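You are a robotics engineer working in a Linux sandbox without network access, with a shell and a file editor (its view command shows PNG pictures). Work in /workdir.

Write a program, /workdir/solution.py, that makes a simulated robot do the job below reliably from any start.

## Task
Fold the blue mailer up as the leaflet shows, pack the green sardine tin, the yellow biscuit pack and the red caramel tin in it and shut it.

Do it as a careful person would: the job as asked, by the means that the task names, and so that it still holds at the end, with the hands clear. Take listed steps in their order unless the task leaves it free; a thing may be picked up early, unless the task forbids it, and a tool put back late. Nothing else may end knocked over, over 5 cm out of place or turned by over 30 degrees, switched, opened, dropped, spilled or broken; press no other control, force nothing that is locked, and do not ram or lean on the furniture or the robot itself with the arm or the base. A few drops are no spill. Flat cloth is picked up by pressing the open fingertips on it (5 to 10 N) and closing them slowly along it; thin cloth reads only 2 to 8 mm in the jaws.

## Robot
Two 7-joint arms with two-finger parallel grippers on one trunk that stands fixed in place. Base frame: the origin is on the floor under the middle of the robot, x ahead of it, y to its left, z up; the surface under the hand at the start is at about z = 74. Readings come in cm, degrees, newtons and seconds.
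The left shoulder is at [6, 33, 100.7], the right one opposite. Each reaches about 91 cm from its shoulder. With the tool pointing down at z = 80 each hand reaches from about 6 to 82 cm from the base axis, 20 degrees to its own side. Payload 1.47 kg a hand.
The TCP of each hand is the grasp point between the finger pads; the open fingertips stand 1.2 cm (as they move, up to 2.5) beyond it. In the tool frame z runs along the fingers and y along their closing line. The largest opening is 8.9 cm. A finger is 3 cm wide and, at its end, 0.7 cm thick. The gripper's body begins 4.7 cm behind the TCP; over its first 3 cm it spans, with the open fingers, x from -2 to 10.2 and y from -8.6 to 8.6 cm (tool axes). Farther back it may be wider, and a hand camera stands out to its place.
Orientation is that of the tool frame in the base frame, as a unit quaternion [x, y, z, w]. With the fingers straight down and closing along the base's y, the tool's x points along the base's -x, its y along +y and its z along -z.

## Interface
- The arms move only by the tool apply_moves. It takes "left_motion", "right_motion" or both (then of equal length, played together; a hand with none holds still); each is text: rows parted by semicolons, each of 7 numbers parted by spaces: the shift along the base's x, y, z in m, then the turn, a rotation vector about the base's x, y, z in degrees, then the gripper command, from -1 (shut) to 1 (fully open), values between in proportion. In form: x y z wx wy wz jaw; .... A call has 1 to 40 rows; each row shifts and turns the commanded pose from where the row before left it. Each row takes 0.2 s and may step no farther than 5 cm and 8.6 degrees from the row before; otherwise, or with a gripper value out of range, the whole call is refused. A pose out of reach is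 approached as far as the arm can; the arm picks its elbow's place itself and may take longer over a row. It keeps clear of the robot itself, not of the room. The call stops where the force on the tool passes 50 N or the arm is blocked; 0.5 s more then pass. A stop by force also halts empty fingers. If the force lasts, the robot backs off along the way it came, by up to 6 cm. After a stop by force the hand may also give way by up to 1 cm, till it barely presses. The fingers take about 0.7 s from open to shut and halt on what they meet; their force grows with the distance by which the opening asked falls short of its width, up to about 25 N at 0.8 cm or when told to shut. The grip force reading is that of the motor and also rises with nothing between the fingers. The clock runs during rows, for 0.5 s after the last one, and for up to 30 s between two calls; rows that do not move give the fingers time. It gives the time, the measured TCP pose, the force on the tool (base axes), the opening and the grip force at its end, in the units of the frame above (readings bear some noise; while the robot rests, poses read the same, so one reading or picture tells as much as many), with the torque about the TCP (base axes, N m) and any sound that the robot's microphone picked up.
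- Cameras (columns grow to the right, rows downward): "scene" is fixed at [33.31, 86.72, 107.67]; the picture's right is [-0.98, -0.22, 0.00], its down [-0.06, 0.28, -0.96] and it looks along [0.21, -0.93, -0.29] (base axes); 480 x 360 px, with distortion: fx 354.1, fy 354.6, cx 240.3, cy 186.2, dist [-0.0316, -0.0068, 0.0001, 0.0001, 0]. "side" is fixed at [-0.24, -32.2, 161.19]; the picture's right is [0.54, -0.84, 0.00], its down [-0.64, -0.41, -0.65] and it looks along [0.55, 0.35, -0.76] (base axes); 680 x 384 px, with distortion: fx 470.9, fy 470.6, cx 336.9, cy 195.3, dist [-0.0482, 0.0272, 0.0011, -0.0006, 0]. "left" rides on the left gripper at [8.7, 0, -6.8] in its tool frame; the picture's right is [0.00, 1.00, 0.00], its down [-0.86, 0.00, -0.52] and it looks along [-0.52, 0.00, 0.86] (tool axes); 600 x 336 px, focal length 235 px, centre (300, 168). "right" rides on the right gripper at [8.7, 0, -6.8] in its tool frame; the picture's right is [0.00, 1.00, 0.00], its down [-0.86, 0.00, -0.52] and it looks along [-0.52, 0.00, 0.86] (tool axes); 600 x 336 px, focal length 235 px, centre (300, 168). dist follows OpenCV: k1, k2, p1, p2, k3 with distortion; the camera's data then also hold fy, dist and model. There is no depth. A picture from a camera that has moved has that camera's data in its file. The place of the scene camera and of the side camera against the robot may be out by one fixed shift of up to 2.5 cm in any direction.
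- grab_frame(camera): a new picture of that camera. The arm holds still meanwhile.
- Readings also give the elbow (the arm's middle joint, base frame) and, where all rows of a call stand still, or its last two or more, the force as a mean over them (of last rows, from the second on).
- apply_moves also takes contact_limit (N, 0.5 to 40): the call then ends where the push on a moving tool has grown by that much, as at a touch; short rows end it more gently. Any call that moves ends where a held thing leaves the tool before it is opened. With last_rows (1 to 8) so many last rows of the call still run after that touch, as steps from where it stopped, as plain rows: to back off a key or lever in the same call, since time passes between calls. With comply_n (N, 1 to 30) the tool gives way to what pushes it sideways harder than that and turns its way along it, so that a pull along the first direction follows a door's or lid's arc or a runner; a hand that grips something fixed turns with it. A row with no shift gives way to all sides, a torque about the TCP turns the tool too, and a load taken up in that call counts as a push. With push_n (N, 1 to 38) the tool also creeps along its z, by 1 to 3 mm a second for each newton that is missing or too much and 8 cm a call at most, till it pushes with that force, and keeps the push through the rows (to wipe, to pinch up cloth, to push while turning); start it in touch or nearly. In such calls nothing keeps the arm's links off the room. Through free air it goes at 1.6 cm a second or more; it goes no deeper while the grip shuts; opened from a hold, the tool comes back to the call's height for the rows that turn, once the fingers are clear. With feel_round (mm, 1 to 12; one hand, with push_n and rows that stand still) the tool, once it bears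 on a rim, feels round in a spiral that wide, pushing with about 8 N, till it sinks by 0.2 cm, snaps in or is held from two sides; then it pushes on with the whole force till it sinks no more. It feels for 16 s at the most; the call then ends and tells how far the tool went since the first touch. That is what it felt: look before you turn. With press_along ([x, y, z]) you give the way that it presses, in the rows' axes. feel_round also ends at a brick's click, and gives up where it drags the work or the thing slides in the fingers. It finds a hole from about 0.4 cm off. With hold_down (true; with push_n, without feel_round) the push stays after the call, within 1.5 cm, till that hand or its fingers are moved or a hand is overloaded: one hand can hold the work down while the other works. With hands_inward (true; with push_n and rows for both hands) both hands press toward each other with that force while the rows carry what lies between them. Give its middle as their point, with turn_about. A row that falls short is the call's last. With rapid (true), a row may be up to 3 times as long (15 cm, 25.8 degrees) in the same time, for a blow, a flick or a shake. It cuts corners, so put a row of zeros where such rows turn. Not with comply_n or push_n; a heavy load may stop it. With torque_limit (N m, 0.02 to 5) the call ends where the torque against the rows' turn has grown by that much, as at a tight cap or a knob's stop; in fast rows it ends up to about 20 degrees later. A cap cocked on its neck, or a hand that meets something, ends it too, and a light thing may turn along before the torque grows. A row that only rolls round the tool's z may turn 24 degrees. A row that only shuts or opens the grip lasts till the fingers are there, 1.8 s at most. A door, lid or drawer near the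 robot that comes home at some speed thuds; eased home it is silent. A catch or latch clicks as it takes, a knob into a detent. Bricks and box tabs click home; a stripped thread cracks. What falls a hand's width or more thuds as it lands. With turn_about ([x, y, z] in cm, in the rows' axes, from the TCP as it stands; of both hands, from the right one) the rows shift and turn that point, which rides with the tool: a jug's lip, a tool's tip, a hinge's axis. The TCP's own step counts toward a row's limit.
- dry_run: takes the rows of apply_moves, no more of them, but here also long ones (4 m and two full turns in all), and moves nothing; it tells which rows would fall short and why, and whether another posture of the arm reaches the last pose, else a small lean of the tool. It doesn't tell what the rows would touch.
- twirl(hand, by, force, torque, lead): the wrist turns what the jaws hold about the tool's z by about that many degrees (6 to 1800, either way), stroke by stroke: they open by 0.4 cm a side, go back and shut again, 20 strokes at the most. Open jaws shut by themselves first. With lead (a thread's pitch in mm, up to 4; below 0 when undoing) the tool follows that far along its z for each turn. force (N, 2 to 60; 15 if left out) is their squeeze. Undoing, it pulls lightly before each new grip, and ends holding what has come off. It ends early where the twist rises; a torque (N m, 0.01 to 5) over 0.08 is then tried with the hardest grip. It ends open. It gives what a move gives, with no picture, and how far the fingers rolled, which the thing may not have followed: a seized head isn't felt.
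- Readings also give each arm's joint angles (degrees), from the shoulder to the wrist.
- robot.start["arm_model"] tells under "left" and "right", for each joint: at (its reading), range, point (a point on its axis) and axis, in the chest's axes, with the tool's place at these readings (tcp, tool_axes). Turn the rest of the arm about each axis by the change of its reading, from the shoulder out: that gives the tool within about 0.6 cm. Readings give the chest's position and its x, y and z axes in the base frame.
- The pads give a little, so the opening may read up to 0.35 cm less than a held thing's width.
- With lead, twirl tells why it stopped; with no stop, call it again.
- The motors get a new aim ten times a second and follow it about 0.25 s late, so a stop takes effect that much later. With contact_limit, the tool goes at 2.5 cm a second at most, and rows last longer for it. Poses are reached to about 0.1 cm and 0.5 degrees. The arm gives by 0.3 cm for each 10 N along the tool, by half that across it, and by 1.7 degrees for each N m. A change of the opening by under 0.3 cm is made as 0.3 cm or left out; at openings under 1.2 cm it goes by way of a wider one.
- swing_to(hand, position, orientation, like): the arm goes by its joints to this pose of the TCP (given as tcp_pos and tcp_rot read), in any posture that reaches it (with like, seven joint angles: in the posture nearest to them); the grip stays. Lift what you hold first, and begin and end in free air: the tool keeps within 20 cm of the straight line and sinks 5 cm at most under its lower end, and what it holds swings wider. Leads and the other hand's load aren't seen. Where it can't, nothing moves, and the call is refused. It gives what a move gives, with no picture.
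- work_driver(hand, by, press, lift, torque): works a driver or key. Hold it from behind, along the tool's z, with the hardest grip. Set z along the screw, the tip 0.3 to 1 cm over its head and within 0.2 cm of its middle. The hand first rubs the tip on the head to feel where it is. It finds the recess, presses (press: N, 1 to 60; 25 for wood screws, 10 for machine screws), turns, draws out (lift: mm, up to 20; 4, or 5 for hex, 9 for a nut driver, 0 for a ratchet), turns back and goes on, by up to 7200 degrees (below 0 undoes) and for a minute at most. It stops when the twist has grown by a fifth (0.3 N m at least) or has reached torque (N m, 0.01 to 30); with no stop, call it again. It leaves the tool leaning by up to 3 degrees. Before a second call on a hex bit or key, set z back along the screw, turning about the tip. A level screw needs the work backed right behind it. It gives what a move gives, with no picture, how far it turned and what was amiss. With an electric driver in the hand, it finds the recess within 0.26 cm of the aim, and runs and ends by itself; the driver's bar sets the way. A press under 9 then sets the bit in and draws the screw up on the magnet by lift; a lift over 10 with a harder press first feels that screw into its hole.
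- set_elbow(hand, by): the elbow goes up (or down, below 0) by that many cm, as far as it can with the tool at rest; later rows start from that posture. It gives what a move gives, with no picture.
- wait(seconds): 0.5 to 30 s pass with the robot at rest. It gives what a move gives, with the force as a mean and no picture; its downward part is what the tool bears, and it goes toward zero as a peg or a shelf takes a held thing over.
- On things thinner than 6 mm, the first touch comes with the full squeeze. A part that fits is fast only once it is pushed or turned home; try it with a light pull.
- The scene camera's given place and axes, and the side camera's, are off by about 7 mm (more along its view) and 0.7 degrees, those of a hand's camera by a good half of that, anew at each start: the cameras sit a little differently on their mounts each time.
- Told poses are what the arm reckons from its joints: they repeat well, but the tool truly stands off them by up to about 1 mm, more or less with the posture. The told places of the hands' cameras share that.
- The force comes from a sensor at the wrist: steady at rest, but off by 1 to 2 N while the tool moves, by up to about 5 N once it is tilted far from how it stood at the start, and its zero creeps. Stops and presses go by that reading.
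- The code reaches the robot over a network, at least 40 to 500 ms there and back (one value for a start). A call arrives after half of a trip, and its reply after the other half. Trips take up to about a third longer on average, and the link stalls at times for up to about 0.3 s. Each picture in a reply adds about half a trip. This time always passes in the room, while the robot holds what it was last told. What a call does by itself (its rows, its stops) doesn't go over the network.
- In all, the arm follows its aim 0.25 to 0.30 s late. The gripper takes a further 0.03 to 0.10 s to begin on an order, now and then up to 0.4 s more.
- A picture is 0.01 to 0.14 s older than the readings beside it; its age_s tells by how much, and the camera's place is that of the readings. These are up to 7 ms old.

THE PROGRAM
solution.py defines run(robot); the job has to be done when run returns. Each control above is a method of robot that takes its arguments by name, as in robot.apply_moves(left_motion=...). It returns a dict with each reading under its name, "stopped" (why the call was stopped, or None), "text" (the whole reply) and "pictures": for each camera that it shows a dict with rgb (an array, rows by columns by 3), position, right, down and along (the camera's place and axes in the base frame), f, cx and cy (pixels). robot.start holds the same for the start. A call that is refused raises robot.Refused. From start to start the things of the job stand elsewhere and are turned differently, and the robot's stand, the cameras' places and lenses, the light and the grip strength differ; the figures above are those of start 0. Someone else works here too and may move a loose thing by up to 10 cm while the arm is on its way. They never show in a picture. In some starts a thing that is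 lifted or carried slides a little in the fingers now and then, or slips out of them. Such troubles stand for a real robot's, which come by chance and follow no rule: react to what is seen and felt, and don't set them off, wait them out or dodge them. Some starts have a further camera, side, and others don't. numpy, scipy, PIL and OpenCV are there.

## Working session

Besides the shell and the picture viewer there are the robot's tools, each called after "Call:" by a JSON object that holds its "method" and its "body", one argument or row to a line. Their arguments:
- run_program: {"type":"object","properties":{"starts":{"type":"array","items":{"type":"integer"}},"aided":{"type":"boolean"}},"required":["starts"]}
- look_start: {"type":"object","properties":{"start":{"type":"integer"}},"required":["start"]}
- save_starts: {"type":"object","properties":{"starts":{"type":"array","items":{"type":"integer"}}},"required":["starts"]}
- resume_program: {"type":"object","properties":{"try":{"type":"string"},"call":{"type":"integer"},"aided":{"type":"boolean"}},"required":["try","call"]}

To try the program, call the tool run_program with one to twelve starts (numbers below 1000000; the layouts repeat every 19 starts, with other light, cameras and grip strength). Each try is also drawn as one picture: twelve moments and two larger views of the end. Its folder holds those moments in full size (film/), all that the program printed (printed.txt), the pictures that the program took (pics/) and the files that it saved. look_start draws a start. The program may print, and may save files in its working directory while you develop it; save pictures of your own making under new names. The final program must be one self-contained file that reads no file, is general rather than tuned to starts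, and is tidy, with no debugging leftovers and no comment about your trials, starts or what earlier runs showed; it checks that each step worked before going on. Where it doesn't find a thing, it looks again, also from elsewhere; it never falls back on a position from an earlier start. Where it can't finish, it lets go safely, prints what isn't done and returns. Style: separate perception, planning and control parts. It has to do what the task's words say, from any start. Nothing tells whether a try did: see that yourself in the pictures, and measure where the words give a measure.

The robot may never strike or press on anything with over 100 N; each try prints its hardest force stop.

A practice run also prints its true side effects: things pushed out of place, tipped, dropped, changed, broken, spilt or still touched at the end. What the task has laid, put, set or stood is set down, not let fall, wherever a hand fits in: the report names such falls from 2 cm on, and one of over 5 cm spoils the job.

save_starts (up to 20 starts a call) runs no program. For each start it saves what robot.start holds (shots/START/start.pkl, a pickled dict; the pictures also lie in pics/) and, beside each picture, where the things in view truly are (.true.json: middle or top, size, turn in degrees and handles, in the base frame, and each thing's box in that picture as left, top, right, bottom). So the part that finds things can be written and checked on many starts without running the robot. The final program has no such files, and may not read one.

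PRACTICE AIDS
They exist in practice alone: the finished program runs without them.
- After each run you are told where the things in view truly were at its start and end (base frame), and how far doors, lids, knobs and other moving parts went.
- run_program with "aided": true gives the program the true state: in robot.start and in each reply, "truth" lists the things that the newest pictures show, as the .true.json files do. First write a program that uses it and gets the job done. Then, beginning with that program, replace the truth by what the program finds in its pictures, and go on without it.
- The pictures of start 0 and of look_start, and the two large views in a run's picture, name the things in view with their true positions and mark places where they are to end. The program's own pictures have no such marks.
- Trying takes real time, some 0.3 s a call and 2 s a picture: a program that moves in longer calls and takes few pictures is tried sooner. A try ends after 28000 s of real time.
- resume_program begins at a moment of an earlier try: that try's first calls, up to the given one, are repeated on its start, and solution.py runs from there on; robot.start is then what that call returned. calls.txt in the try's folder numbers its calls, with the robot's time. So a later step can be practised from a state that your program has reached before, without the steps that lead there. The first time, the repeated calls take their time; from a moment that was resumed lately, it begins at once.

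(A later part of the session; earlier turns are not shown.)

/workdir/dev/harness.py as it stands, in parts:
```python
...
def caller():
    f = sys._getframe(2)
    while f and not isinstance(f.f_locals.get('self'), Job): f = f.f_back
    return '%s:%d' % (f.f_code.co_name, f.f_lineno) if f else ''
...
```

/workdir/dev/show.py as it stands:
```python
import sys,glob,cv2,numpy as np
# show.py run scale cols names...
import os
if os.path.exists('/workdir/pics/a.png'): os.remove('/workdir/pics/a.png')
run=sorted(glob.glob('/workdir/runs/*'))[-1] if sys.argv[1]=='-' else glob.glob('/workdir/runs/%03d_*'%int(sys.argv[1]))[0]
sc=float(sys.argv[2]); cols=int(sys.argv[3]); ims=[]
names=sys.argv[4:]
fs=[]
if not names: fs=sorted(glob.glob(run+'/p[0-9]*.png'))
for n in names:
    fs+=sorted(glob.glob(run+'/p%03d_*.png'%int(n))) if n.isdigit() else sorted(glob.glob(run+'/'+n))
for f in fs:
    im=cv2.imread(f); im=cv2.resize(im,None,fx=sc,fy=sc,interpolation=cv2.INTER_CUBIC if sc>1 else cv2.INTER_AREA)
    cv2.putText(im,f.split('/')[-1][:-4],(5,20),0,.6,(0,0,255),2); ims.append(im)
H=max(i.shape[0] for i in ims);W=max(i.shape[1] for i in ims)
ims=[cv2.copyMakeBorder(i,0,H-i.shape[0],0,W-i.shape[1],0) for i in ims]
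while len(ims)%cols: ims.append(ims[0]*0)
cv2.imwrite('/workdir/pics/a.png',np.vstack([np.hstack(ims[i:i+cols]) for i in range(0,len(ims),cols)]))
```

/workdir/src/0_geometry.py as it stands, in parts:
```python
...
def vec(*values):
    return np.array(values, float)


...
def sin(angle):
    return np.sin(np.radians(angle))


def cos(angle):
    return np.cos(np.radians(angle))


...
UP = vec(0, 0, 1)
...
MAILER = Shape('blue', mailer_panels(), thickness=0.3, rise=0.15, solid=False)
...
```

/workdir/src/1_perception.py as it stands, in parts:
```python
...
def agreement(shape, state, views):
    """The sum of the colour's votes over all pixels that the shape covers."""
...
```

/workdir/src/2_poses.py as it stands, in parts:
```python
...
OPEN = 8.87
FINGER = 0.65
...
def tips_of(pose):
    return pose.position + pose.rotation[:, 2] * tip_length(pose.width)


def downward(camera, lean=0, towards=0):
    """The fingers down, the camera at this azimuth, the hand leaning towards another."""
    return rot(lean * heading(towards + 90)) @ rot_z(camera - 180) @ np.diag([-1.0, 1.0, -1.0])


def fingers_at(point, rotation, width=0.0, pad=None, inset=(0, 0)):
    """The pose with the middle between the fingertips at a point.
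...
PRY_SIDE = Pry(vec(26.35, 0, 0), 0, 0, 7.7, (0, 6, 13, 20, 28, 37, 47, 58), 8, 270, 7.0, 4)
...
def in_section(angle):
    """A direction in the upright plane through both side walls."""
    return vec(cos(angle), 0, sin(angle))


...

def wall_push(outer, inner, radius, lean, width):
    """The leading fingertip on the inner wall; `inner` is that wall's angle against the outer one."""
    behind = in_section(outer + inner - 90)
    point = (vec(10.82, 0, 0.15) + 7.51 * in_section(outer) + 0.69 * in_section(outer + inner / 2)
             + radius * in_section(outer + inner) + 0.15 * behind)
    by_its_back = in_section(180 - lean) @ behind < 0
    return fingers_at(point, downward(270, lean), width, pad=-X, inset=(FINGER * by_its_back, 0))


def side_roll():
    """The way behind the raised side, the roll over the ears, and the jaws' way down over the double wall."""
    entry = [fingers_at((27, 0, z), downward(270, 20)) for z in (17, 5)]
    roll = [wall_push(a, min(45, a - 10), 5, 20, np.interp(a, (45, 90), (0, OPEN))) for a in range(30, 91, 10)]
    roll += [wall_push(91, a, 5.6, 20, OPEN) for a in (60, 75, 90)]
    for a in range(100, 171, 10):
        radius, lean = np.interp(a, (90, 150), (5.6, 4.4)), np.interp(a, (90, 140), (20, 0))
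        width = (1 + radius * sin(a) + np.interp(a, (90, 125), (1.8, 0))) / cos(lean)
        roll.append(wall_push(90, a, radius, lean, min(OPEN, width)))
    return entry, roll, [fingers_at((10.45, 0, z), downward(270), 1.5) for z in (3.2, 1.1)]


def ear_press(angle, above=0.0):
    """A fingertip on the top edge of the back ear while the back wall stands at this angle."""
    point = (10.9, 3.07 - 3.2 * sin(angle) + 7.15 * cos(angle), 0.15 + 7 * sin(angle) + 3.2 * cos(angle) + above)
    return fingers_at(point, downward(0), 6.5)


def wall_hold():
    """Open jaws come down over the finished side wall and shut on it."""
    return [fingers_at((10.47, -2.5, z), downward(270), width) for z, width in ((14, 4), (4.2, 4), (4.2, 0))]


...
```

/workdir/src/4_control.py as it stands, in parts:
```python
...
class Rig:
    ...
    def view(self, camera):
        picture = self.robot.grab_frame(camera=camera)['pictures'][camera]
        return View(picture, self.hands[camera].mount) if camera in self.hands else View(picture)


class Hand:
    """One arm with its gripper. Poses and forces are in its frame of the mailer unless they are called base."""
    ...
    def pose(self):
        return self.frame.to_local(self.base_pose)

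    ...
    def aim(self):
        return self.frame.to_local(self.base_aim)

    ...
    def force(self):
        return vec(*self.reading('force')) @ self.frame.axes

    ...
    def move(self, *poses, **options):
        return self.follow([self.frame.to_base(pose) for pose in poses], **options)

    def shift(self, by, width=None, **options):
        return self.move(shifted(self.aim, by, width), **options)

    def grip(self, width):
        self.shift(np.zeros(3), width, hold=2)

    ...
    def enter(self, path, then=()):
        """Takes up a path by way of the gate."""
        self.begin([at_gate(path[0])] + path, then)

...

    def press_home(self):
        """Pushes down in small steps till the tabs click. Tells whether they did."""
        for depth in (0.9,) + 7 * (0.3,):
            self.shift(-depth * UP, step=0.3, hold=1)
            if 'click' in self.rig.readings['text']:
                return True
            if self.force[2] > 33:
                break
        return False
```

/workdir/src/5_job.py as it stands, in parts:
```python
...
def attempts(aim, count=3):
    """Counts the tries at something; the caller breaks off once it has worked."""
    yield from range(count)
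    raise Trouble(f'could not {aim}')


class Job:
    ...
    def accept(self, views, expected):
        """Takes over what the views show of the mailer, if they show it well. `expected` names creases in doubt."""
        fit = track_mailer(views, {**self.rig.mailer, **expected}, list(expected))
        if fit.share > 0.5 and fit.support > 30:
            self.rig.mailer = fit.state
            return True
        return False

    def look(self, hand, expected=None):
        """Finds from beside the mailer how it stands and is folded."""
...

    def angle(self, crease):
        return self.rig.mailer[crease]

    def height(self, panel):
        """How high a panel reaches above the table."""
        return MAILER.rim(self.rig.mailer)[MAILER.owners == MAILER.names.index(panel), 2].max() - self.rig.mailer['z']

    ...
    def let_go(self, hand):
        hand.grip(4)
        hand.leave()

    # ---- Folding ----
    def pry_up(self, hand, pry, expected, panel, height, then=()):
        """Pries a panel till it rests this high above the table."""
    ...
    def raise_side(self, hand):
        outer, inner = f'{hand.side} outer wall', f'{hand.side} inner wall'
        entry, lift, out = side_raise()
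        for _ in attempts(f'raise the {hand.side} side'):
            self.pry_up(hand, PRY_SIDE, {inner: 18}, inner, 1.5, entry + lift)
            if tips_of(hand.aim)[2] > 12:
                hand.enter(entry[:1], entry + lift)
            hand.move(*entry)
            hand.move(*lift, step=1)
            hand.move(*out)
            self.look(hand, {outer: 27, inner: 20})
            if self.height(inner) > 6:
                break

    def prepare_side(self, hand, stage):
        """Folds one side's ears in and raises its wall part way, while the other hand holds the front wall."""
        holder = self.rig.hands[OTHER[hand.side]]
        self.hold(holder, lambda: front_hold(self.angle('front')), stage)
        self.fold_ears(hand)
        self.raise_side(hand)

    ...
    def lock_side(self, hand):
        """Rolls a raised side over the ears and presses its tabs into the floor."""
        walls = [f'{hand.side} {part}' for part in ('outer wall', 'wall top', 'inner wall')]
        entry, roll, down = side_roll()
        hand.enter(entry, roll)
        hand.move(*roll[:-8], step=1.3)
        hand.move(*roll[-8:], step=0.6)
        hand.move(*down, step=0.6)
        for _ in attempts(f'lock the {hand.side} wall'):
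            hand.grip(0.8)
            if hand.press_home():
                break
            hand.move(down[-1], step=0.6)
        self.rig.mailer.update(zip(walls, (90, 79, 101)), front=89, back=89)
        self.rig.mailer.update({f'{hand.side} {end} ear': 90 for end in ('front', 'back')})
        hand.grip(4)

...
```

```bash
cd /workdir; grep -l "click" runs/0[0-5]*/log.txt runs/0[0-5]*/printed.txt 2>/dev/null; for f in $(grep -l "click" runs/0[0-5]*/log.txt | tail -2); do echo $f; grep -E "sweep|fold|roll|down|snug|press" $f | grep -E "[rl][it]=|[rl][it] ?-?[0-9]" | sed 's/  */ /g' | cut -c1-210 | tail -24; done
```

```text
runs/048_start7/log.txt
runs/049_start7/log.txt
runs/048_start7/log.txt
#221 snug t=456 r:(10.6,.0,.8) e(.15,.02,-.14) f(-.5,-.1,3.3) l:f(2,-1,14) | F=90 B=88 lfe=84 rfe=90 lbe=78 lo=21 lt=1 li=22 ro=90 rt=58 ri=121 lw=4 box=(45.3,27.4,74.1) y-105 t0 
#222 down t=457 r:(10.6,.0,.8) e(.17,.01,.33) f(2.1,-1.0,9.7) l:f(2,-1,14) | F=90 B=88 lfe=84 rfe=90 lbe=78 lo=21 lt=1 li=22 ro=90 rt=60 ri=120 lw=4 
#223 down t=459 r:(10.6,.0,.7) e(.17,.01,.59) f(5.0,-1.9,14.4) l:f(2,-2,16) | F=90 B=88 lfe=84 rfe=90 lbe=78 lo=21 lt=1 li=22 ro=90 rt=61 ri=119 lw=4 
#224 down t=460 r:(10.6,.0,.7) e(.17,.01,.84) f(7.8,-2.7,19.0) l:f(2,-1,16) | F=90 B=88 lfe=84 rfe=90 lbe=78 lo=21 lt=1 li=22 ro=90 rt=64 ri=116 lw=4 
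#225 down t=461 r:(10.5,.0,.6) e(.14,-.01,1.04) f(8.8,-3.0,21.1) l:f(1,-1,16) | F=90 B=88 lfe=84 rfe=90 lbe=78 lo=21 lt=1 li=22 ro=90 rt=77 ri=103 lw=4 
#226 down t=463 r:(10.6,.0,.6) e(.15,-.00,1.33) f(1.5,-1.0,4.1) l:f(2,-2,16) | F=90 B=88 lfe=85 rfe=90 lbe=78 lo=21 lt=1 li=22 ro=90 rt=80 ri=100 lw=4 ['heard: click, click', 'stopped in row 2 (right hand): the
runs/049_start7/log.txt
#239 sweep t=486 l:(-11.5,.0,9.4) e(-.02,.03,.04) f(-.2,.1,1.2) r:f(2,-0,9) | F=89 lfe=89 rfe=90 lbe=89 rbe=90 lo=88 lt=9 li=41 ro=90 rt=79 ri=101 lw=10 
#240 fold t=488 l:(-8.8,.0,6.8) e(-.03,.02,.09) f(-.6,-.1,1.1) r:f(4,-1,10) | F=89 lfe=90 rfe=90 lbe=90 rbe=90 lo=90 lt=16 li=75 ro=90 rt=79 ri=101 lw=10 
#241 roll t=490 l:(-8.6,-.0,5.3) e(.02,-.02,.05) f(-.1,.2,.9) r:f(4,-1,10) | F=89 lfe=89 rfe=90 lbe=89 rbe=90 lo=85 lt=14 li=106 ro=90 rt=79 ri=101 lw=10 
#242 roll t=492 l:(-9.5,.1,4.2) e(-.04,.06,.09) f(-.9,.9,1.8) r:f(3,-1,10) | B=87 lfe=90 rfe=90 lbe=90 rbe=90 lo=90 lt=12 li=135 ro=90 rt=79 ri=101 lw=10 
#243 roll t=493 l:(-10.0,.1,3.7) e(.11,.06,.32) f(2.9,-.8,8.3) r:f(3,-0,10) | B=87 lfe=90 rfe=90 lbe=90 rbe=90 lo=90 lt=30 li=132 ro=90 rt=79 ri=101 lw=10 
#244 down t=495 l:(-10.2,.0,1.6) e(.19,.01,.47) f(-.5,.6,.0) r:f(1,-0,10) | F=89 B=87 lfe=90 rfe=90 lbe=90 rbe=90 lo=90 lt=47 li=125 ro=90 rt=79 ri=101 box=(45.4,27.8,74.2) y-104 t0 ['stopped in row 5 (left han
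#245 snug t=497 l:(-10.5,-.0,1.6) e(-.20,-.02,.04) f(-3.8,.0,-.5) r:f(2,-0,11) | F=89 B=87 lfe=90 rfe=90 lbe=90 rbe=90 lo=90 lt=54 li=123 ro=90 rt=79 ri=101 
#246 press t=499 l:(-10.5,.2,1.1) e(-.23,.21,.45) f(-2.6,-1.0,5.5) r:f(2,-0,10) | F=89 B=87 lfe=90 rfe=90 lbe=90 rbe=90 lo=90 lt=58 li=121 ro=90 rt=79 ri=101 box=(45.4,27.7,74.1) y-105 t0 
#247 press t=500 l:(-10.5,.2,.9) e(-.23,.19,.55) f(-2.4,-2.6,9.4) r:f(2,0,10) | F=89 B=87 lfe=90 rfe=90 lbe=90 rbe=90 lo=90 lt=59 li=120 ro=90 rt=79 ri=101 
#248 press t=502 l:(-10.5,.2,.9) e(-.25,.19,.81) f(-2.6,-3.2,13.9) r:f(2,-0,10) | F=89 B=87 lfe=90 rfe=90 lbe=90 rbe=90 lo=90 lt=61 li=119 ro=90 rt=79 ri=101 
#249 press t=503 l:(-10.6,.2,.7) e(-.27,.20,.95) f(-1.6,-4.9,17.6) r:f(1,0,10) | F=89 B=87 lfe=90 rfe=90 lbe=90 rbe=90 lo=90 lt=77 li=103 ro=90 rt=79 ri=101 
#250 press t=504 l:(-10.6,.2,.7) e(-.27,.21,1.20) f(-.8,-7.1,23.3) r:f(1,0,10) | F=89 B=88 lfe=90 rfe=90 lbe=90 rbe=90 lo=90 lt=80 li=100 ro=90 rt=79 ri=101 ['heard: click, click']
```

```bash
cd /workdir; python3 - <<'E'
p='src/2_poses.py'; s=open(p).read()
a=s.index('def wall_push('); b=s.index('def ear_press(')
s=s[:a]+'''def wall_push(outer, inner, radius, lean, width):
    """The leading fingertip on the inner wall; `inner` is that wall's angle against the outer one."""
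    behind = in_section(outer + inner - 90)
    point = (vec(10.82, 0, 0.15) + 7.51 * in_section(outer) + 0.69 * in_section(outer + inner / 4)
             + radius * in_section(outer + inner) + 0.15 * behind)
    by_its_back = in_section(180 - lean) @ behind < 0
    return fingers_at(point, downward(270, lean), width, pad=-X, inset=(FINGER * by_its_back, 0))


def side_roll():
    """The way behind the raised side and the roll over the ears.

    The fingertip keeps sliding towards the inner wall's crease. Its friction then bends that crease and not the one
    before the wall's top, so that the tabs swing in clear of the floor.
    """
    entry = [fingers_at((28, 0, z), downward(270, 20)) for z in (17, 6)]
    roll = [wall_push(a, np.interp(a, (30, 80), (20, 38)), 6.7, 20, np.interp(a, (45, 90), (0, OPEN)))
            for a in range(30, 91, 10)]
    for a in range(50, 171, 10):
        radius, lean = np.interp(a, (40, 90, 150, 170), (6.7, 5.5, 4.5, 4.0)), np.interp(a, (90, 140), (20, 0))
        width = (1 + radius * sin(a) + np.interp(a, (70, 90, 125), (5, 1.8, 0))) / cos(lean)
        roll.append(wall_push(np.interp(a, (90, 100), (91, 90)), a, radius, lean, min(OPEN, width)))
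    return entry, roll


def round_wall(height, width):
    """The jaws round the middle of the double side wall, their tips at this height."""
    return fingers_at((10.45, 0, height), downward(270), width)


'''+s[b:]
open(p,'w').write(s)

p='src/4_control.py'; s=open(p).read()
a=s.index('    def press_home(')
s=s[:a]+'''    def press_home(self):
        """Pushes down in small steps, giving way sideways, till the tabs click. Tells whether they did."""
        for depth in (0.6,) + 11 * (0.3,):
            self.shift(0.05 * self.force * (1, 1, 0) - depth * UP, step=0.3, hold=1)
            if 'click' in self.rig.readings['text']:
                return True
            if self.force[2] > 39:
                break
        return False


'''
open(p,'w').write(s)

p='src/5_job.py'; s=open(p).read()
a=s.index('        entry, roll, down = side_roll()'); b=s.index("        self.rig.mailer.update(zip(walls")
s=s[:a]+'''        entry, roll = side_roll()
        hand.enter(entry, roll)
        hand.move(*roll[:7], step=1.3)
        hand.move(*roll[7:], step=0.6)
        for _ in attempts(f'lock the {hand.side} wall'):
            hand.move(round_wall(4.4, 1.2), round_wall(4.8, 0.8), step=0.2, hold=2)
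            if hand.pose.width < 1.3:
                hand.grip(1.5)
                hand.move(round_wall(1.3, 1.5), step=0.6)
                hand.grip(0.8)
                if hand.press_home():
                    break
            hand.grip(hand.pose.width + 0.8)
            hand.move(round_wall(3.6, hand.aim.width), step=0.6)
'''+s[b:]
s=s.replace("""        hand.grip(4)

    def lock_right_side""","""        hand.move(round_wall(1.5, 4), hold=1)

    def lock_right_side""")
open(p,'w').write(s)
p='src/3_planning.py'; s=open(p).read()
open(p,'w').write(s)
E
cat > dev/extra.py <<'E'
_follow = Hand.follow
def follow(self, poses, **o):
    if len(poses) > 5 and 'lock_side' in caller2():
        for i in range(0, len(poses), 2): r = _follow(self, poses[i:i + 2], **o)
        return r
    return _follow(self, poses, **o)
def caller2(): return caller()
Hand.follow = follow
E
./B fold_left_wing 061 lock_left_side
```

```text
runs/061_start0
==== lock_left_side at #215 t=520 real=1068
```

Call:
{"method": "resume_program", "body": {
  "try": "061_start0",
  "call": 215,
  "aided": true
}}

```text
start 0: the program ran to its end; ended at 627 s after 70 calls; force stops 0; side effects: gift mailer left front ear is still touched; gift mailer left back ear is still touched; gift mailer right side is still touched; gift mailer right inner is still touched; picture: runs/062_start0/film.png
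truly, at the start (base frame, cm): blue mailer middle [38.5, 15.3, 74.1], turned -113.0 degrees; green sardine tin middle [56.5, -39.9, 76.0], turned 23.0 degrees; blue mailer inside top [38.9, 15.2, 74.3], turned -113.0 degrees; yellow biscuit pack middle [52.7, -31.2, 76.0], turned 23.0 degrees; red caramel tin middle [49.1, -22.6, 76.0], turned 23.0 degrees; blue mailer left lid wing middle [62.5, 18.6, 74.1], turned to 0.0 degrees (shut 90.0, open 0.0); blue mailer left back ear middle [53.3, 23.6, 74.1], turned to 0.0 degrees (shut 90.0, open 0.0); blue mailer lid middle [57.4, 7.1, 74.1], turned to 0.0 degrees (shut 90.0, open 0.0); blue mailer back wall middle [48.1, 11.2, 74.1], turned to -0.0 degrees (shut 90.0, open 0.0); blue mailer left outer wall middle [44.3, 28.7, 74.1], turned to 0.0 degrees (shut 90.0, open 0.0); goods board middle [52.6, -30.7, 74.5], turned 23.0 degrees; blue mailer tuck flap middle [66.5, 3.2, 74.1], turned to -0.0 degrees (shut 90.0, open 0.0); blue mailer left wall top middle [45.9, 32.5, 74.1], turned to 0.0 degrees (shut 90.0, open 0.0); blue mailer left inner wall middle [47.5, 36.2, 74.1], turned to 0.0 degrees (shut 90.0, open 0.0); blue mailer right lid wing middle [52.5, -4.4, 74.1], turned to 0.0 degrees (shut 90.0, open 0.0); blue mailer right back ear middle [42.5, -1.1, 74.1], turned to 0.0 degrees (shut 90.0, open 0.0)
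truly, at the end (base frame, cm): blue mailer middle [44.4, 30.4, 74.2], turned -99.0 degrees; green sardine tin middle [56.5, -39.9, 76.0], turned 23.0 degrees; blue mailer inside top [44.8, 30.4, 74.3], turned -99.0 degrees; red caramel tin middle [49.1, -22.6, 76.0], turned 23.0 degrees; blue mailer right front ear middle [39.1, 20.6, 77.8], turned to 89.6 degrees (shut 90.0, open 0.0); blue mailer right wall top middle [42.8, 20.0, 81.7], turned to 89.5 degrees (shut 90.0, open 0.0); blue mailer right inner wall middle [42.8, 20.4, 78.0], turned to 90.8 degrees (shut 90.0, open 0.0); blue mailer right outer wall middle [42.7, 19.7, 77.9], turned to 89.7 degrees (shut 90.0, open 0.0); blue mailer left back ear middle [49.8, 40.4, 77.9], turned to 86.7 degrees (shut 90.0, open 0.0); blue mailer left front ear middle [42.4, 41.5, 77.8], turned to 86.8 degrees (shut 90.0, open 0.0); blue mailer left outer wall middle [46.7, 44.8, 74.8], turned to 9.2 degrees (shut 90.0, open 0.0); blue mailer right back ear middle [46.5, 19.5, 77.9], turned to 89.6 degrees (shut 90.0, open 0.0); blue mailer left wall top middle [47.3, 48.8, 75.4], turned to 2.7 degrees (shut 90.0, open 0.0); blue mailer left lid wing middle [53.7, 41.6, 88.2], turned to -0.7 degrees (shut 90.0, open 0.0); blue mailer front wall middle [37.8, 31.5, 77.9], turned to 89.1 degrees (shut 90.0, open 0.0); blue mailer left inner wall middle [47.9, 52.3, 77.3], turned to 17.4 degrees (shut 90.0, open 0.0)
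truly, parts that move: blue mailer left lid wing turns from 90 (shut) to 0 (open) degrees: 0 at the start, -0.8 to 8.4 on the way, -0.7 at the end; blue mailer left back ear turns from 90 (shut) to 0 (open) degrees: 0 at the start, -5 to 142.2 on the way, 86.7 at the end; blue mailer lid turns from 90 (shut) to 0 (open) degrees: 0 at the start, -7.6 to 13.6 on the way, -1.5 at the end; blue mailer back wall turns from 90 (shut) to 0 (open) degrees: -0 at the start, -0 to 88.1 on the way, 88.1 at the end; blue mailer left outer wall turns from 90 (shut) to 0 (open) degrees: 0 at the start, 0 to 77.9 on the way, 9.2 at the end; blue mailer tuck flap turns from 90 (shut) to 0 (open) degrees: -0 at the start, -0.1 to -0 on the way, -0.1 at the end; blue mailer left wall top turns from 90 (shut) to 0 (open) degrees: 0 at the start, 0 to 15.1 on the way, 2.7 at the end; blue mailer left inner wall turns from 90 (shut) to 0 (open) degrees: 0 at the start, 0 to 42.8 on the way, 17.4 at the end
TROUBLE could not lock the left wall
```

```bash
cd /workdir; ./L 062 "" 200 | head -220
```

```text
==== lock_left_side at #215 t=520 real=847
#216 lock_left_side:1437 r:(10.5,-2.6,4.2) f(-0,1,0) w0.95 l:f(-1,-2,15) | lfe=85 lbe=80 lo=23 lt=3 li=18 rfe=90 rbe=90 ro=90 rt=90 ri=91 box(44.3,30.2,74.2) y-99 t0 
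#217 lock_left_side:1438 r:(10.5,-2.6,4.2) f(4,-2,8) w0.95 l:f(-0,-1,15) | 
#218 lock_left_side:1439 l:(10.7,-.0,11.0) f(0,-0,-0) w6.49 r:f(2,-0,8) | F=90 !! stopped in row 3 (left hand): the held thing left the tool
#219 lock_left_side:1439 l:(10.9,.5,13.0) f(0,0,0) w6.49 r:f(2,-0,8) | 
#220 lock_left_side:1439 l:(25.9,-9.9,22.0) f(0,0,0) w6.49 r:f(2,0,8) | B=88 
#221 look:1195 l:(22.0,-8.0,25.2) f(-0,0,0) q[-28,-16,-2,126,-1,70,126] r:f(1,-0,8) | 
 fit#222 accept:1184 share 0.86 n189 err(-.00,.16) 0.1 lfe 79/85 rt 79/90 ri 101/91 (0.1s)
#223 lock_side:1402 l:(26.1,-10.0,22.4) f(-0,0,0) q[-8,2,-37,111,13,84,123] r:f(1,0,8) | 
#224 lock_side:1402 l:(28.0,.1,6.0) f(0,0,-0) w0.00 r:f(1,-0,8) | 
#225 lock_side:1403 l:(20.8,-.0,11.1) f(0,-0,-0) w0.00 r:f(0,0,7) | lo=30 
#226 lock_side:1403 l:(16.9,.0,13.2) f(0,-0,-0) w2.99 r:f(-0,-0,7) | 
#227 lock_side:1403 l:(12.9,.0,12.8) f(0,0,-0) w6.87 r:f(1,0,8) | 
#228 lock_side:1403 l:(11.5,.0,12.0) f(0,-0,0) r:f(1,-0,8) | 
#229 lock_side:1404 l:(10.0,-.0,9.7) f(0,-0,0) r:f(1,-0,8) | 
#230 lock_side:1404 l:(9.0,.0,7.8) f(-0,-0,0) r:f(1,-0,8) | 
#231 lock_side:1404 l:(9.1,-.0,6.4) f(0,0,0) w7.89 r:f(1,0,8) | 
#232 lock_side:1404 l:(8.9,.0,5.5) f(-0,-0,0) w5.68 r:f(1,0,8) | 
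#233 lock_side:1404 l:(9.4,-.1,4.7) f(-0,-0,0) w4.05 r:f(1,1,8) | lbe=84 
#234 lock_side:1404 l:(10.1,-.0,4.2) f(-0,-0,0) w2.45 r:f(1,1,8) | 
#235 lock_side:1404 l:(10.4,-.0,4.2) f(-0,0,0) w1.63 r:f(1,-0,8) | 
#236 lock_side:1406 l:(10.5,.0,4.7) f(0,-0,0) w0.88 r:f(0,1,7) | lfe=88 lbe=88 
#237 lock_side:1408 l:(10.5,.0,4.7) f(0,-0,0) w1.50 r:f(0,0,8) | lfe=85 lbe=85 
#238 lock_side:1409 l:(10.5,-.1,1.3) f(0,-0,0) w1.50 r:f(1,-0,8) | 
#239 lock_side:1410 l:(10.5,-.1,1.3) f(0,-0,0) w0.82 r:f(-0,1,7) | lfe=88 lbe=88 
#240 lock_side:1411 l:(10.5,.0,.7) f(0,0,0) w0.82 r:f(1,-0,8) | 
#241 lock_side:1411 l:(10.5,.0,.6) f(0,-1,3) w0.82 r:f(-0,2,7) | lo=24 
#242 lock_side:1411 l:(10.6,.0,.4) f(0,-1,6) w0.82 r:f(-0,1,7) | lo=13 
#243 lock_side:1411 l:(10.6,.0,.3) f(-0,-3,12) w0.82 r:f(0,1,9) | lo=4 
#244 lock_side:1411 l:(10.6,.0,.3) f(-1,-4,18) w0.82 r:f(0,2,8) | lo=1 
#245 lock_side:1411 l:(10.6,.0,.3) f(-0,-4,24) w0.82 r:f(-0,2,8) | 
#246 lock_side:1411 l:(10.6,.0,.3) f(-2,-2,29) w0.82 r:f(-0,2,8) | lbe=87 
#247 lock_side:1411 l:(10.6,.0,.3) f(-0,-3,35) w0.85 r:f(-1,2,8) | 
#248 lock_side:1411 l:(10.6,.0,.3) f(-2,-3,41) w0.85 r:f(-1,2,8) | 
#249 lock_side:1413 l:(10.6,.0,.4) f(-1,0,2) w1.67 r:f(1,1,9) | lfe=83 lbe=83 lo=5 
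#250 lock_side:1414 l:(10.5,.1,3.6) f(0,-0,0) w1.63 r:f(1,1,9) | lo=10 
#251 lock_side:1406 l:(10.6,.0,4.8) f(0,0,0) w0.71 r:f(1,0,8) | lfe=88 lbe=88 
#252 lock_side:1408 l:(10.6,.0,4.8) f(-0,0,0) w1.53 r:f(-0,1,7) | lfe=84 lbe=84 
#253 lock_side:1409 l:(10.6,-.0,1.2) f(0,-0,0) w1.53 r:f(-0,1,7) | 
#254 lock_side:1410 l:(10.6,.1,1.3) f(0,-0,0) w0.88 r:f(0,1,7) | lfe=87 lbe=87 
#255 lock_side:1411 l:(10.6,.0,.7) f(0,0,0) w0.88 r:f(-0,1,7) | 
#256 lock_side:1411 l:(10.6,.0,.4) f(0,0,1) w0.88 r:f(0,1,7) | 
#257 lock_side:1411 l:(10.6,.0,.3) f(-0,-2,6) w0.88 r:f(-1,1,7) | lo=4 
#258 lock_side:1411 l:(10.6,.1,.3) f(-1,-3,12) w0.88 r:f(2,0,9) | lo=2 
#259 lock_side:1411 l:(10.6,.1,.3) f(-1,-4,18) w0.88 r:f(1,0,7) | 
#260 lock_side:1411 l:(10.5,.1,.3) f(-1,-1,21) w0.31 r:f(1,1,7) | lfe=90 lbe=90 lo=4 
#261 lock_side:1411 l:(10.6,.1,.3) f(-1,-4,27) w0.31 r:f(0,1,7) | 
#262 lock_side:1411 l:(10.6,.1,.3) f(-0,-3,33) w0.31 r:f(1,1,8) | 
#263 lock_side:1411 l:(10.6,.1,.3) f(-1,-2,38) w0.31 r:f(1,0,8) | 
#264 lock_side:1411 l:(10.6,.1,.3) f(-2,-3,45) w0.31 r:f(0,1,8) | 
#265 lock_side:1413 l:(10.6,.1,.4) f(-1,0,2) w1.09 r:f(0,-0,9) | lfe=87 lbe=87 lo=6 
#266 lock_side:1414 l:(10.5,.0,3.7) f(0,0,0) w1.09 r:f(1,0,8) | lo=10 box(44.4,30.5,74.2) y-99 t0 
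#267 lock_side:1406 l:(10.5,.1,4.7) f(0,0,0) w0.82 r:f(1,-0,9) | 
#268 lock_side:1408 l:(10.5,.1,4.7) f(0,0,0) w1.53 r:f(1,0,9) | lfe=85 lbe=85 
#269 lock_side:1409 l:(10.5,.1,1.2) f(0,0,0) w1.53 r:f(1,-0,9) | 
#270 lock_side:1410 l:(10.5,.1,1.3) f(0,0,0) w0.85 r:f(1,-1,8) | lfe=88 lbe=88 
#271 lock_side:1411 l:(10.5,.1,.7) f(0,0,0) w0.85 r:f(1,-0,9) | 
#272 lock_side:1411 l:(10.5,.1,.4) f(0,0,0) w0.85 r:f(1,-1,8) | 
#273 lock_side:1411 l:(10.5,.1,.3) f(-0,-2,6) w0.82 r:f(1,-0,8) | lo=5 
#274 lock_side:1411 l:(10.5,.1,.3) f(-1,-3,11) w0.82 r:f(0,-0,8) | lo=4 
#275 lock_side:1411 l:(10.5,.1,.3) f(-1,-5,18) w0.82 r:f(-0,0,8) | 
#276 lock_side:1411 l:(10.5,.1,.3) f(-0,-2,22) w0.85 r:f(-0,0,8) | lo=2 
#277 lock_side:1411 l:(10.5,.1,.3) f(-2,-3,29) w0.85 r:f(-0,0,7) | 
#278 lock_side:1411 l:(10.5,.1,.3) f(-1,-2,33) w0.31 r:f(-1,0,7) | lfe=91 lbe=91 lo=5 
#279 lock_side:1411 l:(10.5,.1,.3) f(-1,-2,38) w0.31 r:f(-1,0,7) | 
#280 lock_side:1411 l:(10.5,.1,.3) f(-2,-3,45) w0.31 r:f(-2,1,7) | 
#281 lock_side:1413 l:(10.5,.1,.3) f(-1,0,2) w1.09 r:f(-1,1,8) | lfe=88 lbe=88 
#282 lock_side:1414 l:(10.5,.1,3.6) f(0,0,-0) w1.09 r:f(0,0,8) | lo=9 
TROUBLE could not lock the left wall
```

```bash
cd /workdir; python3 - <<'E'
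p='src/2_poses.py'; s=open(p).read()
s=s.replace('''    entry = [fingers_at((28, 0, z), downward(270, 20)) for z in (17, 6)]
    roll = [wall_push(a, np.interp(a, (30, 80), (20, 38)), 6.7, 20, np.interp(a, (45, 90), (0, OPEN)))
            for a in range(30, 91, 10)]
''','''    entry = [fingers_at((28, 0, z), downward(270, 20)) for z in (17, 4.5)]
    roll = [wall_push(a, np.interp(a, (30, 80), (20, 38)), 6.3, 20, np.interp(a, (45, 90), (0, OPEN)))
            for a in range(10, 91, 10)]
''').replace("(40, 90, 150, 170), (6.7, 5.5, 4.5, 4.0)","(40, 90, 150, 170), (6.3, 5.3, 4.4, 3.9)")
open(p,'w').write(s)
p='src/4_control.py'; s=open(p).read()
s=s.replace("            if self.force[2] > 39:","            if self.force[2] > 39 or tips_of(self.pose)[2] < 0.4:")
open(p,'w').write(s)
p='src/5_job.py'; s=open(p).read()
a=s.index('        entry, roll = side_roll()'); b=s.index("        for _ in attempts(f'lock the {hand.side} wall')")
s=s[:a]+'''        entry, roll = side_roll()
        for _ in attempts(f'roll the {hand.side} side over the ears'):
            hand.enter(entry, roll)
            hand.move(*roll[:9], step=1.3)
            hand.move(*roll[9:], step=0.6)
            self.rig.mailer.update(zip(walls, (90, 30, 135)))
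            if not self.accept([self.rig.view(hand.side)], {walls[0]: 90}) or self.angle(walls[0]) > 70:
                break
'''+s[b:]
s=s.replace("""            self.rig.mailer.update(zip(walls, (90, 30, 135)))
            if not self.accept([self.rig.view(hand.side)], {walls[0]: 90}) or self.angle(walls[0]) > 70:
                break
""","""            if self.shows_rather(hand, dict(zip(walls, (90, 30, 135)))):
                break
            self.let_go(hand)
            self.look(hand, {wall: self.angle(wall) for wall in walls[::2]})
            self.raise_side(hand)
""")
s=s.replace('''    def angle(self, crease):''','''    def shows_rather(self, hand, change):
        """Whether the hand's picture shows the mailer with these creases changed rather than as it was."""
        views, before = [self.rig.view(hand.side)], self.rig.mailer
        return agreement(MAILER, {**before, **change}, views) > agreement(MAILER, before, views)

    def angle(self, crease):''')
# raise_side: test first
a=s.index("        for _ in attempts(f'raise the {hand.side} side'):"); b=s.index("    def prepare_side")
s=s[:a]+'''        for _ in attempts(f'raise the {hand.side} side', 4):
            if self.height(inner) > 6.5:
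                break
            self.pry_up(hand, PRY_SIDE, {inner: 18}, inner, 1.5, entry + lift)
            if tips_of(hand.aim)[2] > 12:
                hand.enter(entry[:1], entry + lift)
            hand.move(*entry)
            hand.move(*lift, step=1)
            hand.move(*out)
            self.look(hand, {outer: 27, inner: 20})

'''+s[b:]
open(p,'w').write(s)
E
./B fold_left_wing 061 lock_left_side
```

```text
runs/061_start0
==== lock_left_side at #215 t=520 real=1068
```

Call:
{"method": "resume_program", "body": {
  "try": "061_start0",
  "call": 215,
  "aided": true
}}

```text
start 0: the program ran to its end; ended at 577 s after 38 calls; force stops 0; side effects: gift mailer right side is still touched; gift mailer right inner is still touched; picture: runs/063_start0/film.png
truly, at the start (base frame, cm): blue mailer middle [38.5, 15.3, 74.1], turned -113.0 degrees; green sardine tin middle [56.5, -39.9, 76.0], turned 23.0 degrees; blue mailer inside top [38.9, 15.2, 74.3], turned -113.0 degrees; yellow biscuit pack middle [52.7, -31.2, 76.0], turned 23.0 degrees; red caramel tin middle [49.1, -22.6, 76.0], turned 23.0 degrees; blue mailer left lid wing middle [62.5, 18.6, 74.1], turned to 0.0 degrees (shut 90.0, open 0.0); blue mailer left back ear middle [53.3, 23.6, 74.1], turned to 0.0 degrees (shut 90.0, open 0.0); blue mailer lid middle [57.4, 7.1, 74.1], turned to 0.0 degrees (shut 90.0, open 0.0); blue mailer back wall middle [48.1, 11.2, 74.1], turned to -0.0 degrees (shut 90.0, open 0.0); blue mailer left outer wall middle [44.3, 28.7, 74.1], turned to 0.0 degrees (shut 90.0, open 0.0); goods board middle [52.6, -30.7, 74.5], turned 23.0 degrees; blue mailer tuck flap middle [66.5, 3.2, 74.1], turned to -0.0 degrees (shut 90.0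, open 0.0); blue mailer left wall top middle [45.9, 32.5, 74.1], turned to 0.0 degrees (shut 90.0, open 0.0); blue mailer left inner wall middle [47.5, 36.2, 74.1], turned to 0.0 degrees (shut 90.0, open 0.0); blue mailer right lid wing middle [52.5, -4.4, 74.1], turned to 0.0 degrees (shut 90.0, open 0.0); blue mailer right back ear middle [42.5, -1.1, 74.1], turned to 0.0 degrees (shut 90.0, open 0.0)
truly, at the end (base frame, cm): blue mailer middle [44.4, 30.5, 74.2], turned -99.0 degrees; green sardine tin middle [56.5, -39.9, 76.0], turned 23.0 degrees; blue mailer inside top [44.8, 30.5, 74.3], turned -99.0 degrees; yellow biscuit pack middle [52.7, -31.2, 76.0], turned 23.0 degrees; red caramel tin middle [49.1, -22.6, 76.0], turned 23.0 degrees; blue mailer right wall top middle [42.7, 20.1, 81.7], turned to 89.6 degrees (shut 90.0, open 0.0); blue mailer right front ear middle [39.1, 20.7, 77.8], turned to 89.6 degrees (shut 90.0, open 0.0); blue mailer right inner wall middle [42.8, 20.4, 78.0], turned to 90.8 degrees (shut 90.0, open 0.0); blue mailer right outer wall middle [42.7, 19.8, 77.9], turned to 89.7 degrees (shut 90.0, open 0.0); blue mailer right back ear middle [46.4, 19.6, 77.8], turned to 89.6 degrees (shut 90.0, open 0.0); blue mailer front wall middle [37.8, 31.6, 77.9], turned to 89.9 degrees (shut 90.0, open 0.0); blue mailer right lid wing middle [49.4, 17.0, 88.2], turned to -0.1 degrees (shut 90.0, open 0.0); blue mailer back wall middle [51.0, 29.5, 77.9], turned to 89.0 degrees (shut 90.0, open 0.0); blue mailer lid middle [51.3, 29.4, 88.1], turned to -1.3 degrees (shut 90.0, open 0.0); blue mailer left inner wall middle [46.0, 40.5, 78.1], turned to 100.1 degrees (shut 90.0, open 0.0); blue mailer left front ear middle [42.4, 41.5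, 77.8], turned to 89.6 degrees (shut 90.0, open 0.0)
truly, parts that move: blue mailer left lid wing turns from 90 (shut) to 0 (open) degrees: 0 at the start, -0.7 to 0 on the way, -0.7 at the end; blue mailer left back ear turns from 90 (shut) to 0 (open) degrees: 0 at the start, 0 to 90.1 on the way, 89.6 at the end; blue mailer lid turns from 90 (shut) to 0 (open) degrees: 0 at the start, -1.3 to 0 on the way, -1.3 at the end; blue mailer back wall turns from 90 (shut) to 0 (open) degrees: -0 at the start, -0 to 89 on the way, 89 at the end; blue mailer left outer wall turns from 90 (shut) to 0 (open) degrees: 0 at the start, 0 to 90.4 on the way, 89.7 at the end; blue mailer tuck flap turns from 90 (shut) to 0 (open) degrees: -0 at the start, -0 to -0 on the way, -0 at the end; blue mailer left wall top turns from 90 (shut) to 0 (open) degrees: 0 at the start, 0 to 80.2 on the way, 79.2 at the end; blue mailer left inner wall turns from 90 (shut) to 0 (open) degrees: 0 at the start, 0 to 138 on the way, 100.1 at the end
```

```bash
cd /workdir; ./L 063 "" 200 | tail -n +9 | head -60
```

```text
#223 lock_side:1408 l:(26.2,-9.9,22.4) f(0,0,-0) q[-5,2,-40,111,13,84,122] r:f(2,-0,8) | 
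#224 lock_side:1408 l:(28.0,.1,4.5) f(0,0,0) w0.00 r:f(2,-1,9) | 
#225 lock_side:1409 l:(24.0,.0,6.7) f(0,-0,-0) w0.00 r:f(2,-0,7) | lo=26 
#226 lock_side:1409 l:(20.5,.0,10.8) f(1,0,0) w0.00 r:f(1,0,8) | lo=44 
#227 lock_side:1409 l:(16.9,.0,12.9) f(0,-0,0) w2.96 r:f(1,-0,7) | lo=63 lt=6 li=23 
#228 lock_side:1409 l:(13.2,.0,12.5) f(1,-0,1) w6.87 r:f(1,-1,8) | lfe=89 lbe=88 lo=79 lt=10 li=30 
#229 lock_side:1409 l:(11.8,-.0,11.7) f(0,-0,1) r:f(1,-1,9) | lo=88 
#230 lock_side:1410 l:(10.2,-.0,9.7) f(1,1,2) r:f(1,-1,8) | lo=90 lt=17 li=44 
#231 lock_side:1410 l:(9.2,-.0,7.9) f(1,0,2) r:f(1,-1,8) | lt=20 li=60 
#232 lock_side:1410 l:(9.1,-.0,6.6) f(-0,1,2) w7.72 r:f(1,-1,9) | lo=88 li=81 
#233 lock_side:1410 l:(8.9,-.0,5.7) f(-0,-0,1) w5.51 r:f(1,-1,8) | lo=85 li=100 
#234 lock_side:1410 l:(9.3,-.0,4.9) f(-0,0,1) w3.94 r:f(1,-1,9) | lo=88 lt=17 li=119 
#235 lock_side:1410 l:(9.9,-.0,4.5) f(-2,0,2) w2.31 r:f(1,-1,8) | lo=90 li=138 
#236 lock_side:1410 l:(10.1,-.0,4.4) f(-6,1,3) w2.07 r:f(-2,0,7) | lt=21 box(44.4,30.5,74.1) y-99 t0 
#238 lock_side:1417 l:(10.4,-.1,4.7) f(-1,-1,-1) w1.43 r:f(0,-1,8) | lt=40 li=129 
#239 lock_side:1424 l:(10.4,-.0,4.8) f(-3,0,-0) w2.28 r:f(-2,0,8) | lt=29 
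#240 lock_side:1425 l:(10.4,-.0,3.8) f(-2,0,3) w2.28 r:f(-2,1,8) | lt=31 li=132 
#241 lock_side:1417 l:(10.5,-.0,4.7) f(1,1,-3) w1.29 r:f(2,-1,8) | lt=47 li=126 box(44.4,30.7,74.6) y-99 t3 
#242 lock_side:1419 l:(10.4,-.0,4.8) f(-1,1,0) w1.63 r:f(-1,1,8) | lt=35 li=130 box(44.4,30.7,74.3) y-99 t1 
#243 lock_side:1420 l:(10.5,.1,1.5) f(-0,-0,5) w1.63 r:f(-2,1,8) | lt=47 li=126 
#244 lock_side:1421 l:(10.7,.1,1.5) f(4,1,3) w1.09 r:f(-1,1,9) | lt=55 li=123 
#245 lock_side:1422 l:(10.8,.2,1.0) f(1,0,5) w0.95 r:f(-2,1,7) | lt=59 li=120 
#246 lock_side:1422 l:(10.8,.2,.9) f(-1,-3,11) w0.95 r:f(-2,1,8) | 
#247 lock_side:1422 l:(10.8,.2,.9) f(-1,-2,17) w0.95 r:f(-2,1,8) | lt=62 li=118 
#248 lock_side:1422 l:(10.8,.1,.7) f(1,-2,19) w0.95 r:f(-2,1,8) | lt=80 li=100 !! heard: click, click
#249 lock_side:1428 l:(10.5,-.1,1.5) f(-0,0,0) w4.01 r:f(-1,1,8) | 
#250 lock_left_side:1453 l:(10.5,-.1,13.0) f(-0,0,-0) w4.01 r:f(-1,0,7) | 
#251 lock_left_side:1453 l:(26.0,-10.1,22.0) f(-0,0,0) w4.01 r:f(-1,0,7) | 
#252 look:1195 l:(22.0,-8.0,24.8) f(-0,0,0) q[-28,-16,-2,125,-1,70,126] r:f(0,0,8) | 
 fit#253 accept:1184 share 0.76 n143 err(.03,.20) -0.2 rt 80/90 ri 101/91 (0.1s)
==== fold_left_wing at #253 t=577 real=129
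```

```bash
cd /workdir; rm dev/extra.py; python3 - <<'E'
p='src/5_job.py'; s=open(p).read()
a=s.index("        for _ in attempts(f'lock the {hand.side} wall')"); b=s.index("        self.rig.mailer.update(zip(walls, (90, 79, 101))")
s=s[:a]+'''        for _ in attempts(f'lock the {hand.side} wall', 4):
            if not hand.move(round_wall(3.2, 1.6), round_wall(1.4, 1.6), step=0.5, contact_limit=12):
                hand.grip(0.8)
                if hand.press_home():
                    break
            hand.move(round_wall(3.6, hand.pose.width + 0.5), step=0.6)
            hand.move(round_wall(4.4, 1.2), round_wall(4.8, 0.8), step=0.2, hold=2)
'''+s[b:]
open(p,'w').write(s)
E
ls runs/053*/ | head -80 | tr '\n' ' '; echo; ls runs/057_start3 | tr '\n' ' '; python3 dev/show.py 053 0.6 3 2>&1 | tail -1
```

```text
calls.txt film film.png log.txt p270_side.pkl p270_side.png p271_scene.pkl p271_scene.png p274_side.pkl p274_side.png p275_scene.pkl p275_scene.png p281_side.pkl p281_side.png p282_scene.pkl p282_scene.png p284_right.pkl p284_right.png p288_right.pkl p288_right.png p291_right.pkl p291_right.png p301_right.pkl p301_right.png p305_right.pkl p305_right.png p308_right.pkl p308_right.png p318_right.pkl p318_right.png p322_right.pkl p322_right.png p325_right.pkl p325_right.png p339_right.pkl p339_right.png p340_side.pkl p340_side.png p341_scene.pkl p341_scene.png pics printed.txt solution.py 
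calls.txt ck_end.pkl ck_survey.pkl film film.png log.txt p003_left.pkl p003_left.png p005_left.pkl p005_left.png p007_left.pkl p007_left.png p009_left.pkl p009_left.png p011_right.pkl p011_right.png p013_right.pkl p013_right.png p015_right.pkl p015_right.png p017_right.pkl p017_right.png pics printed.txt solution.py 
```

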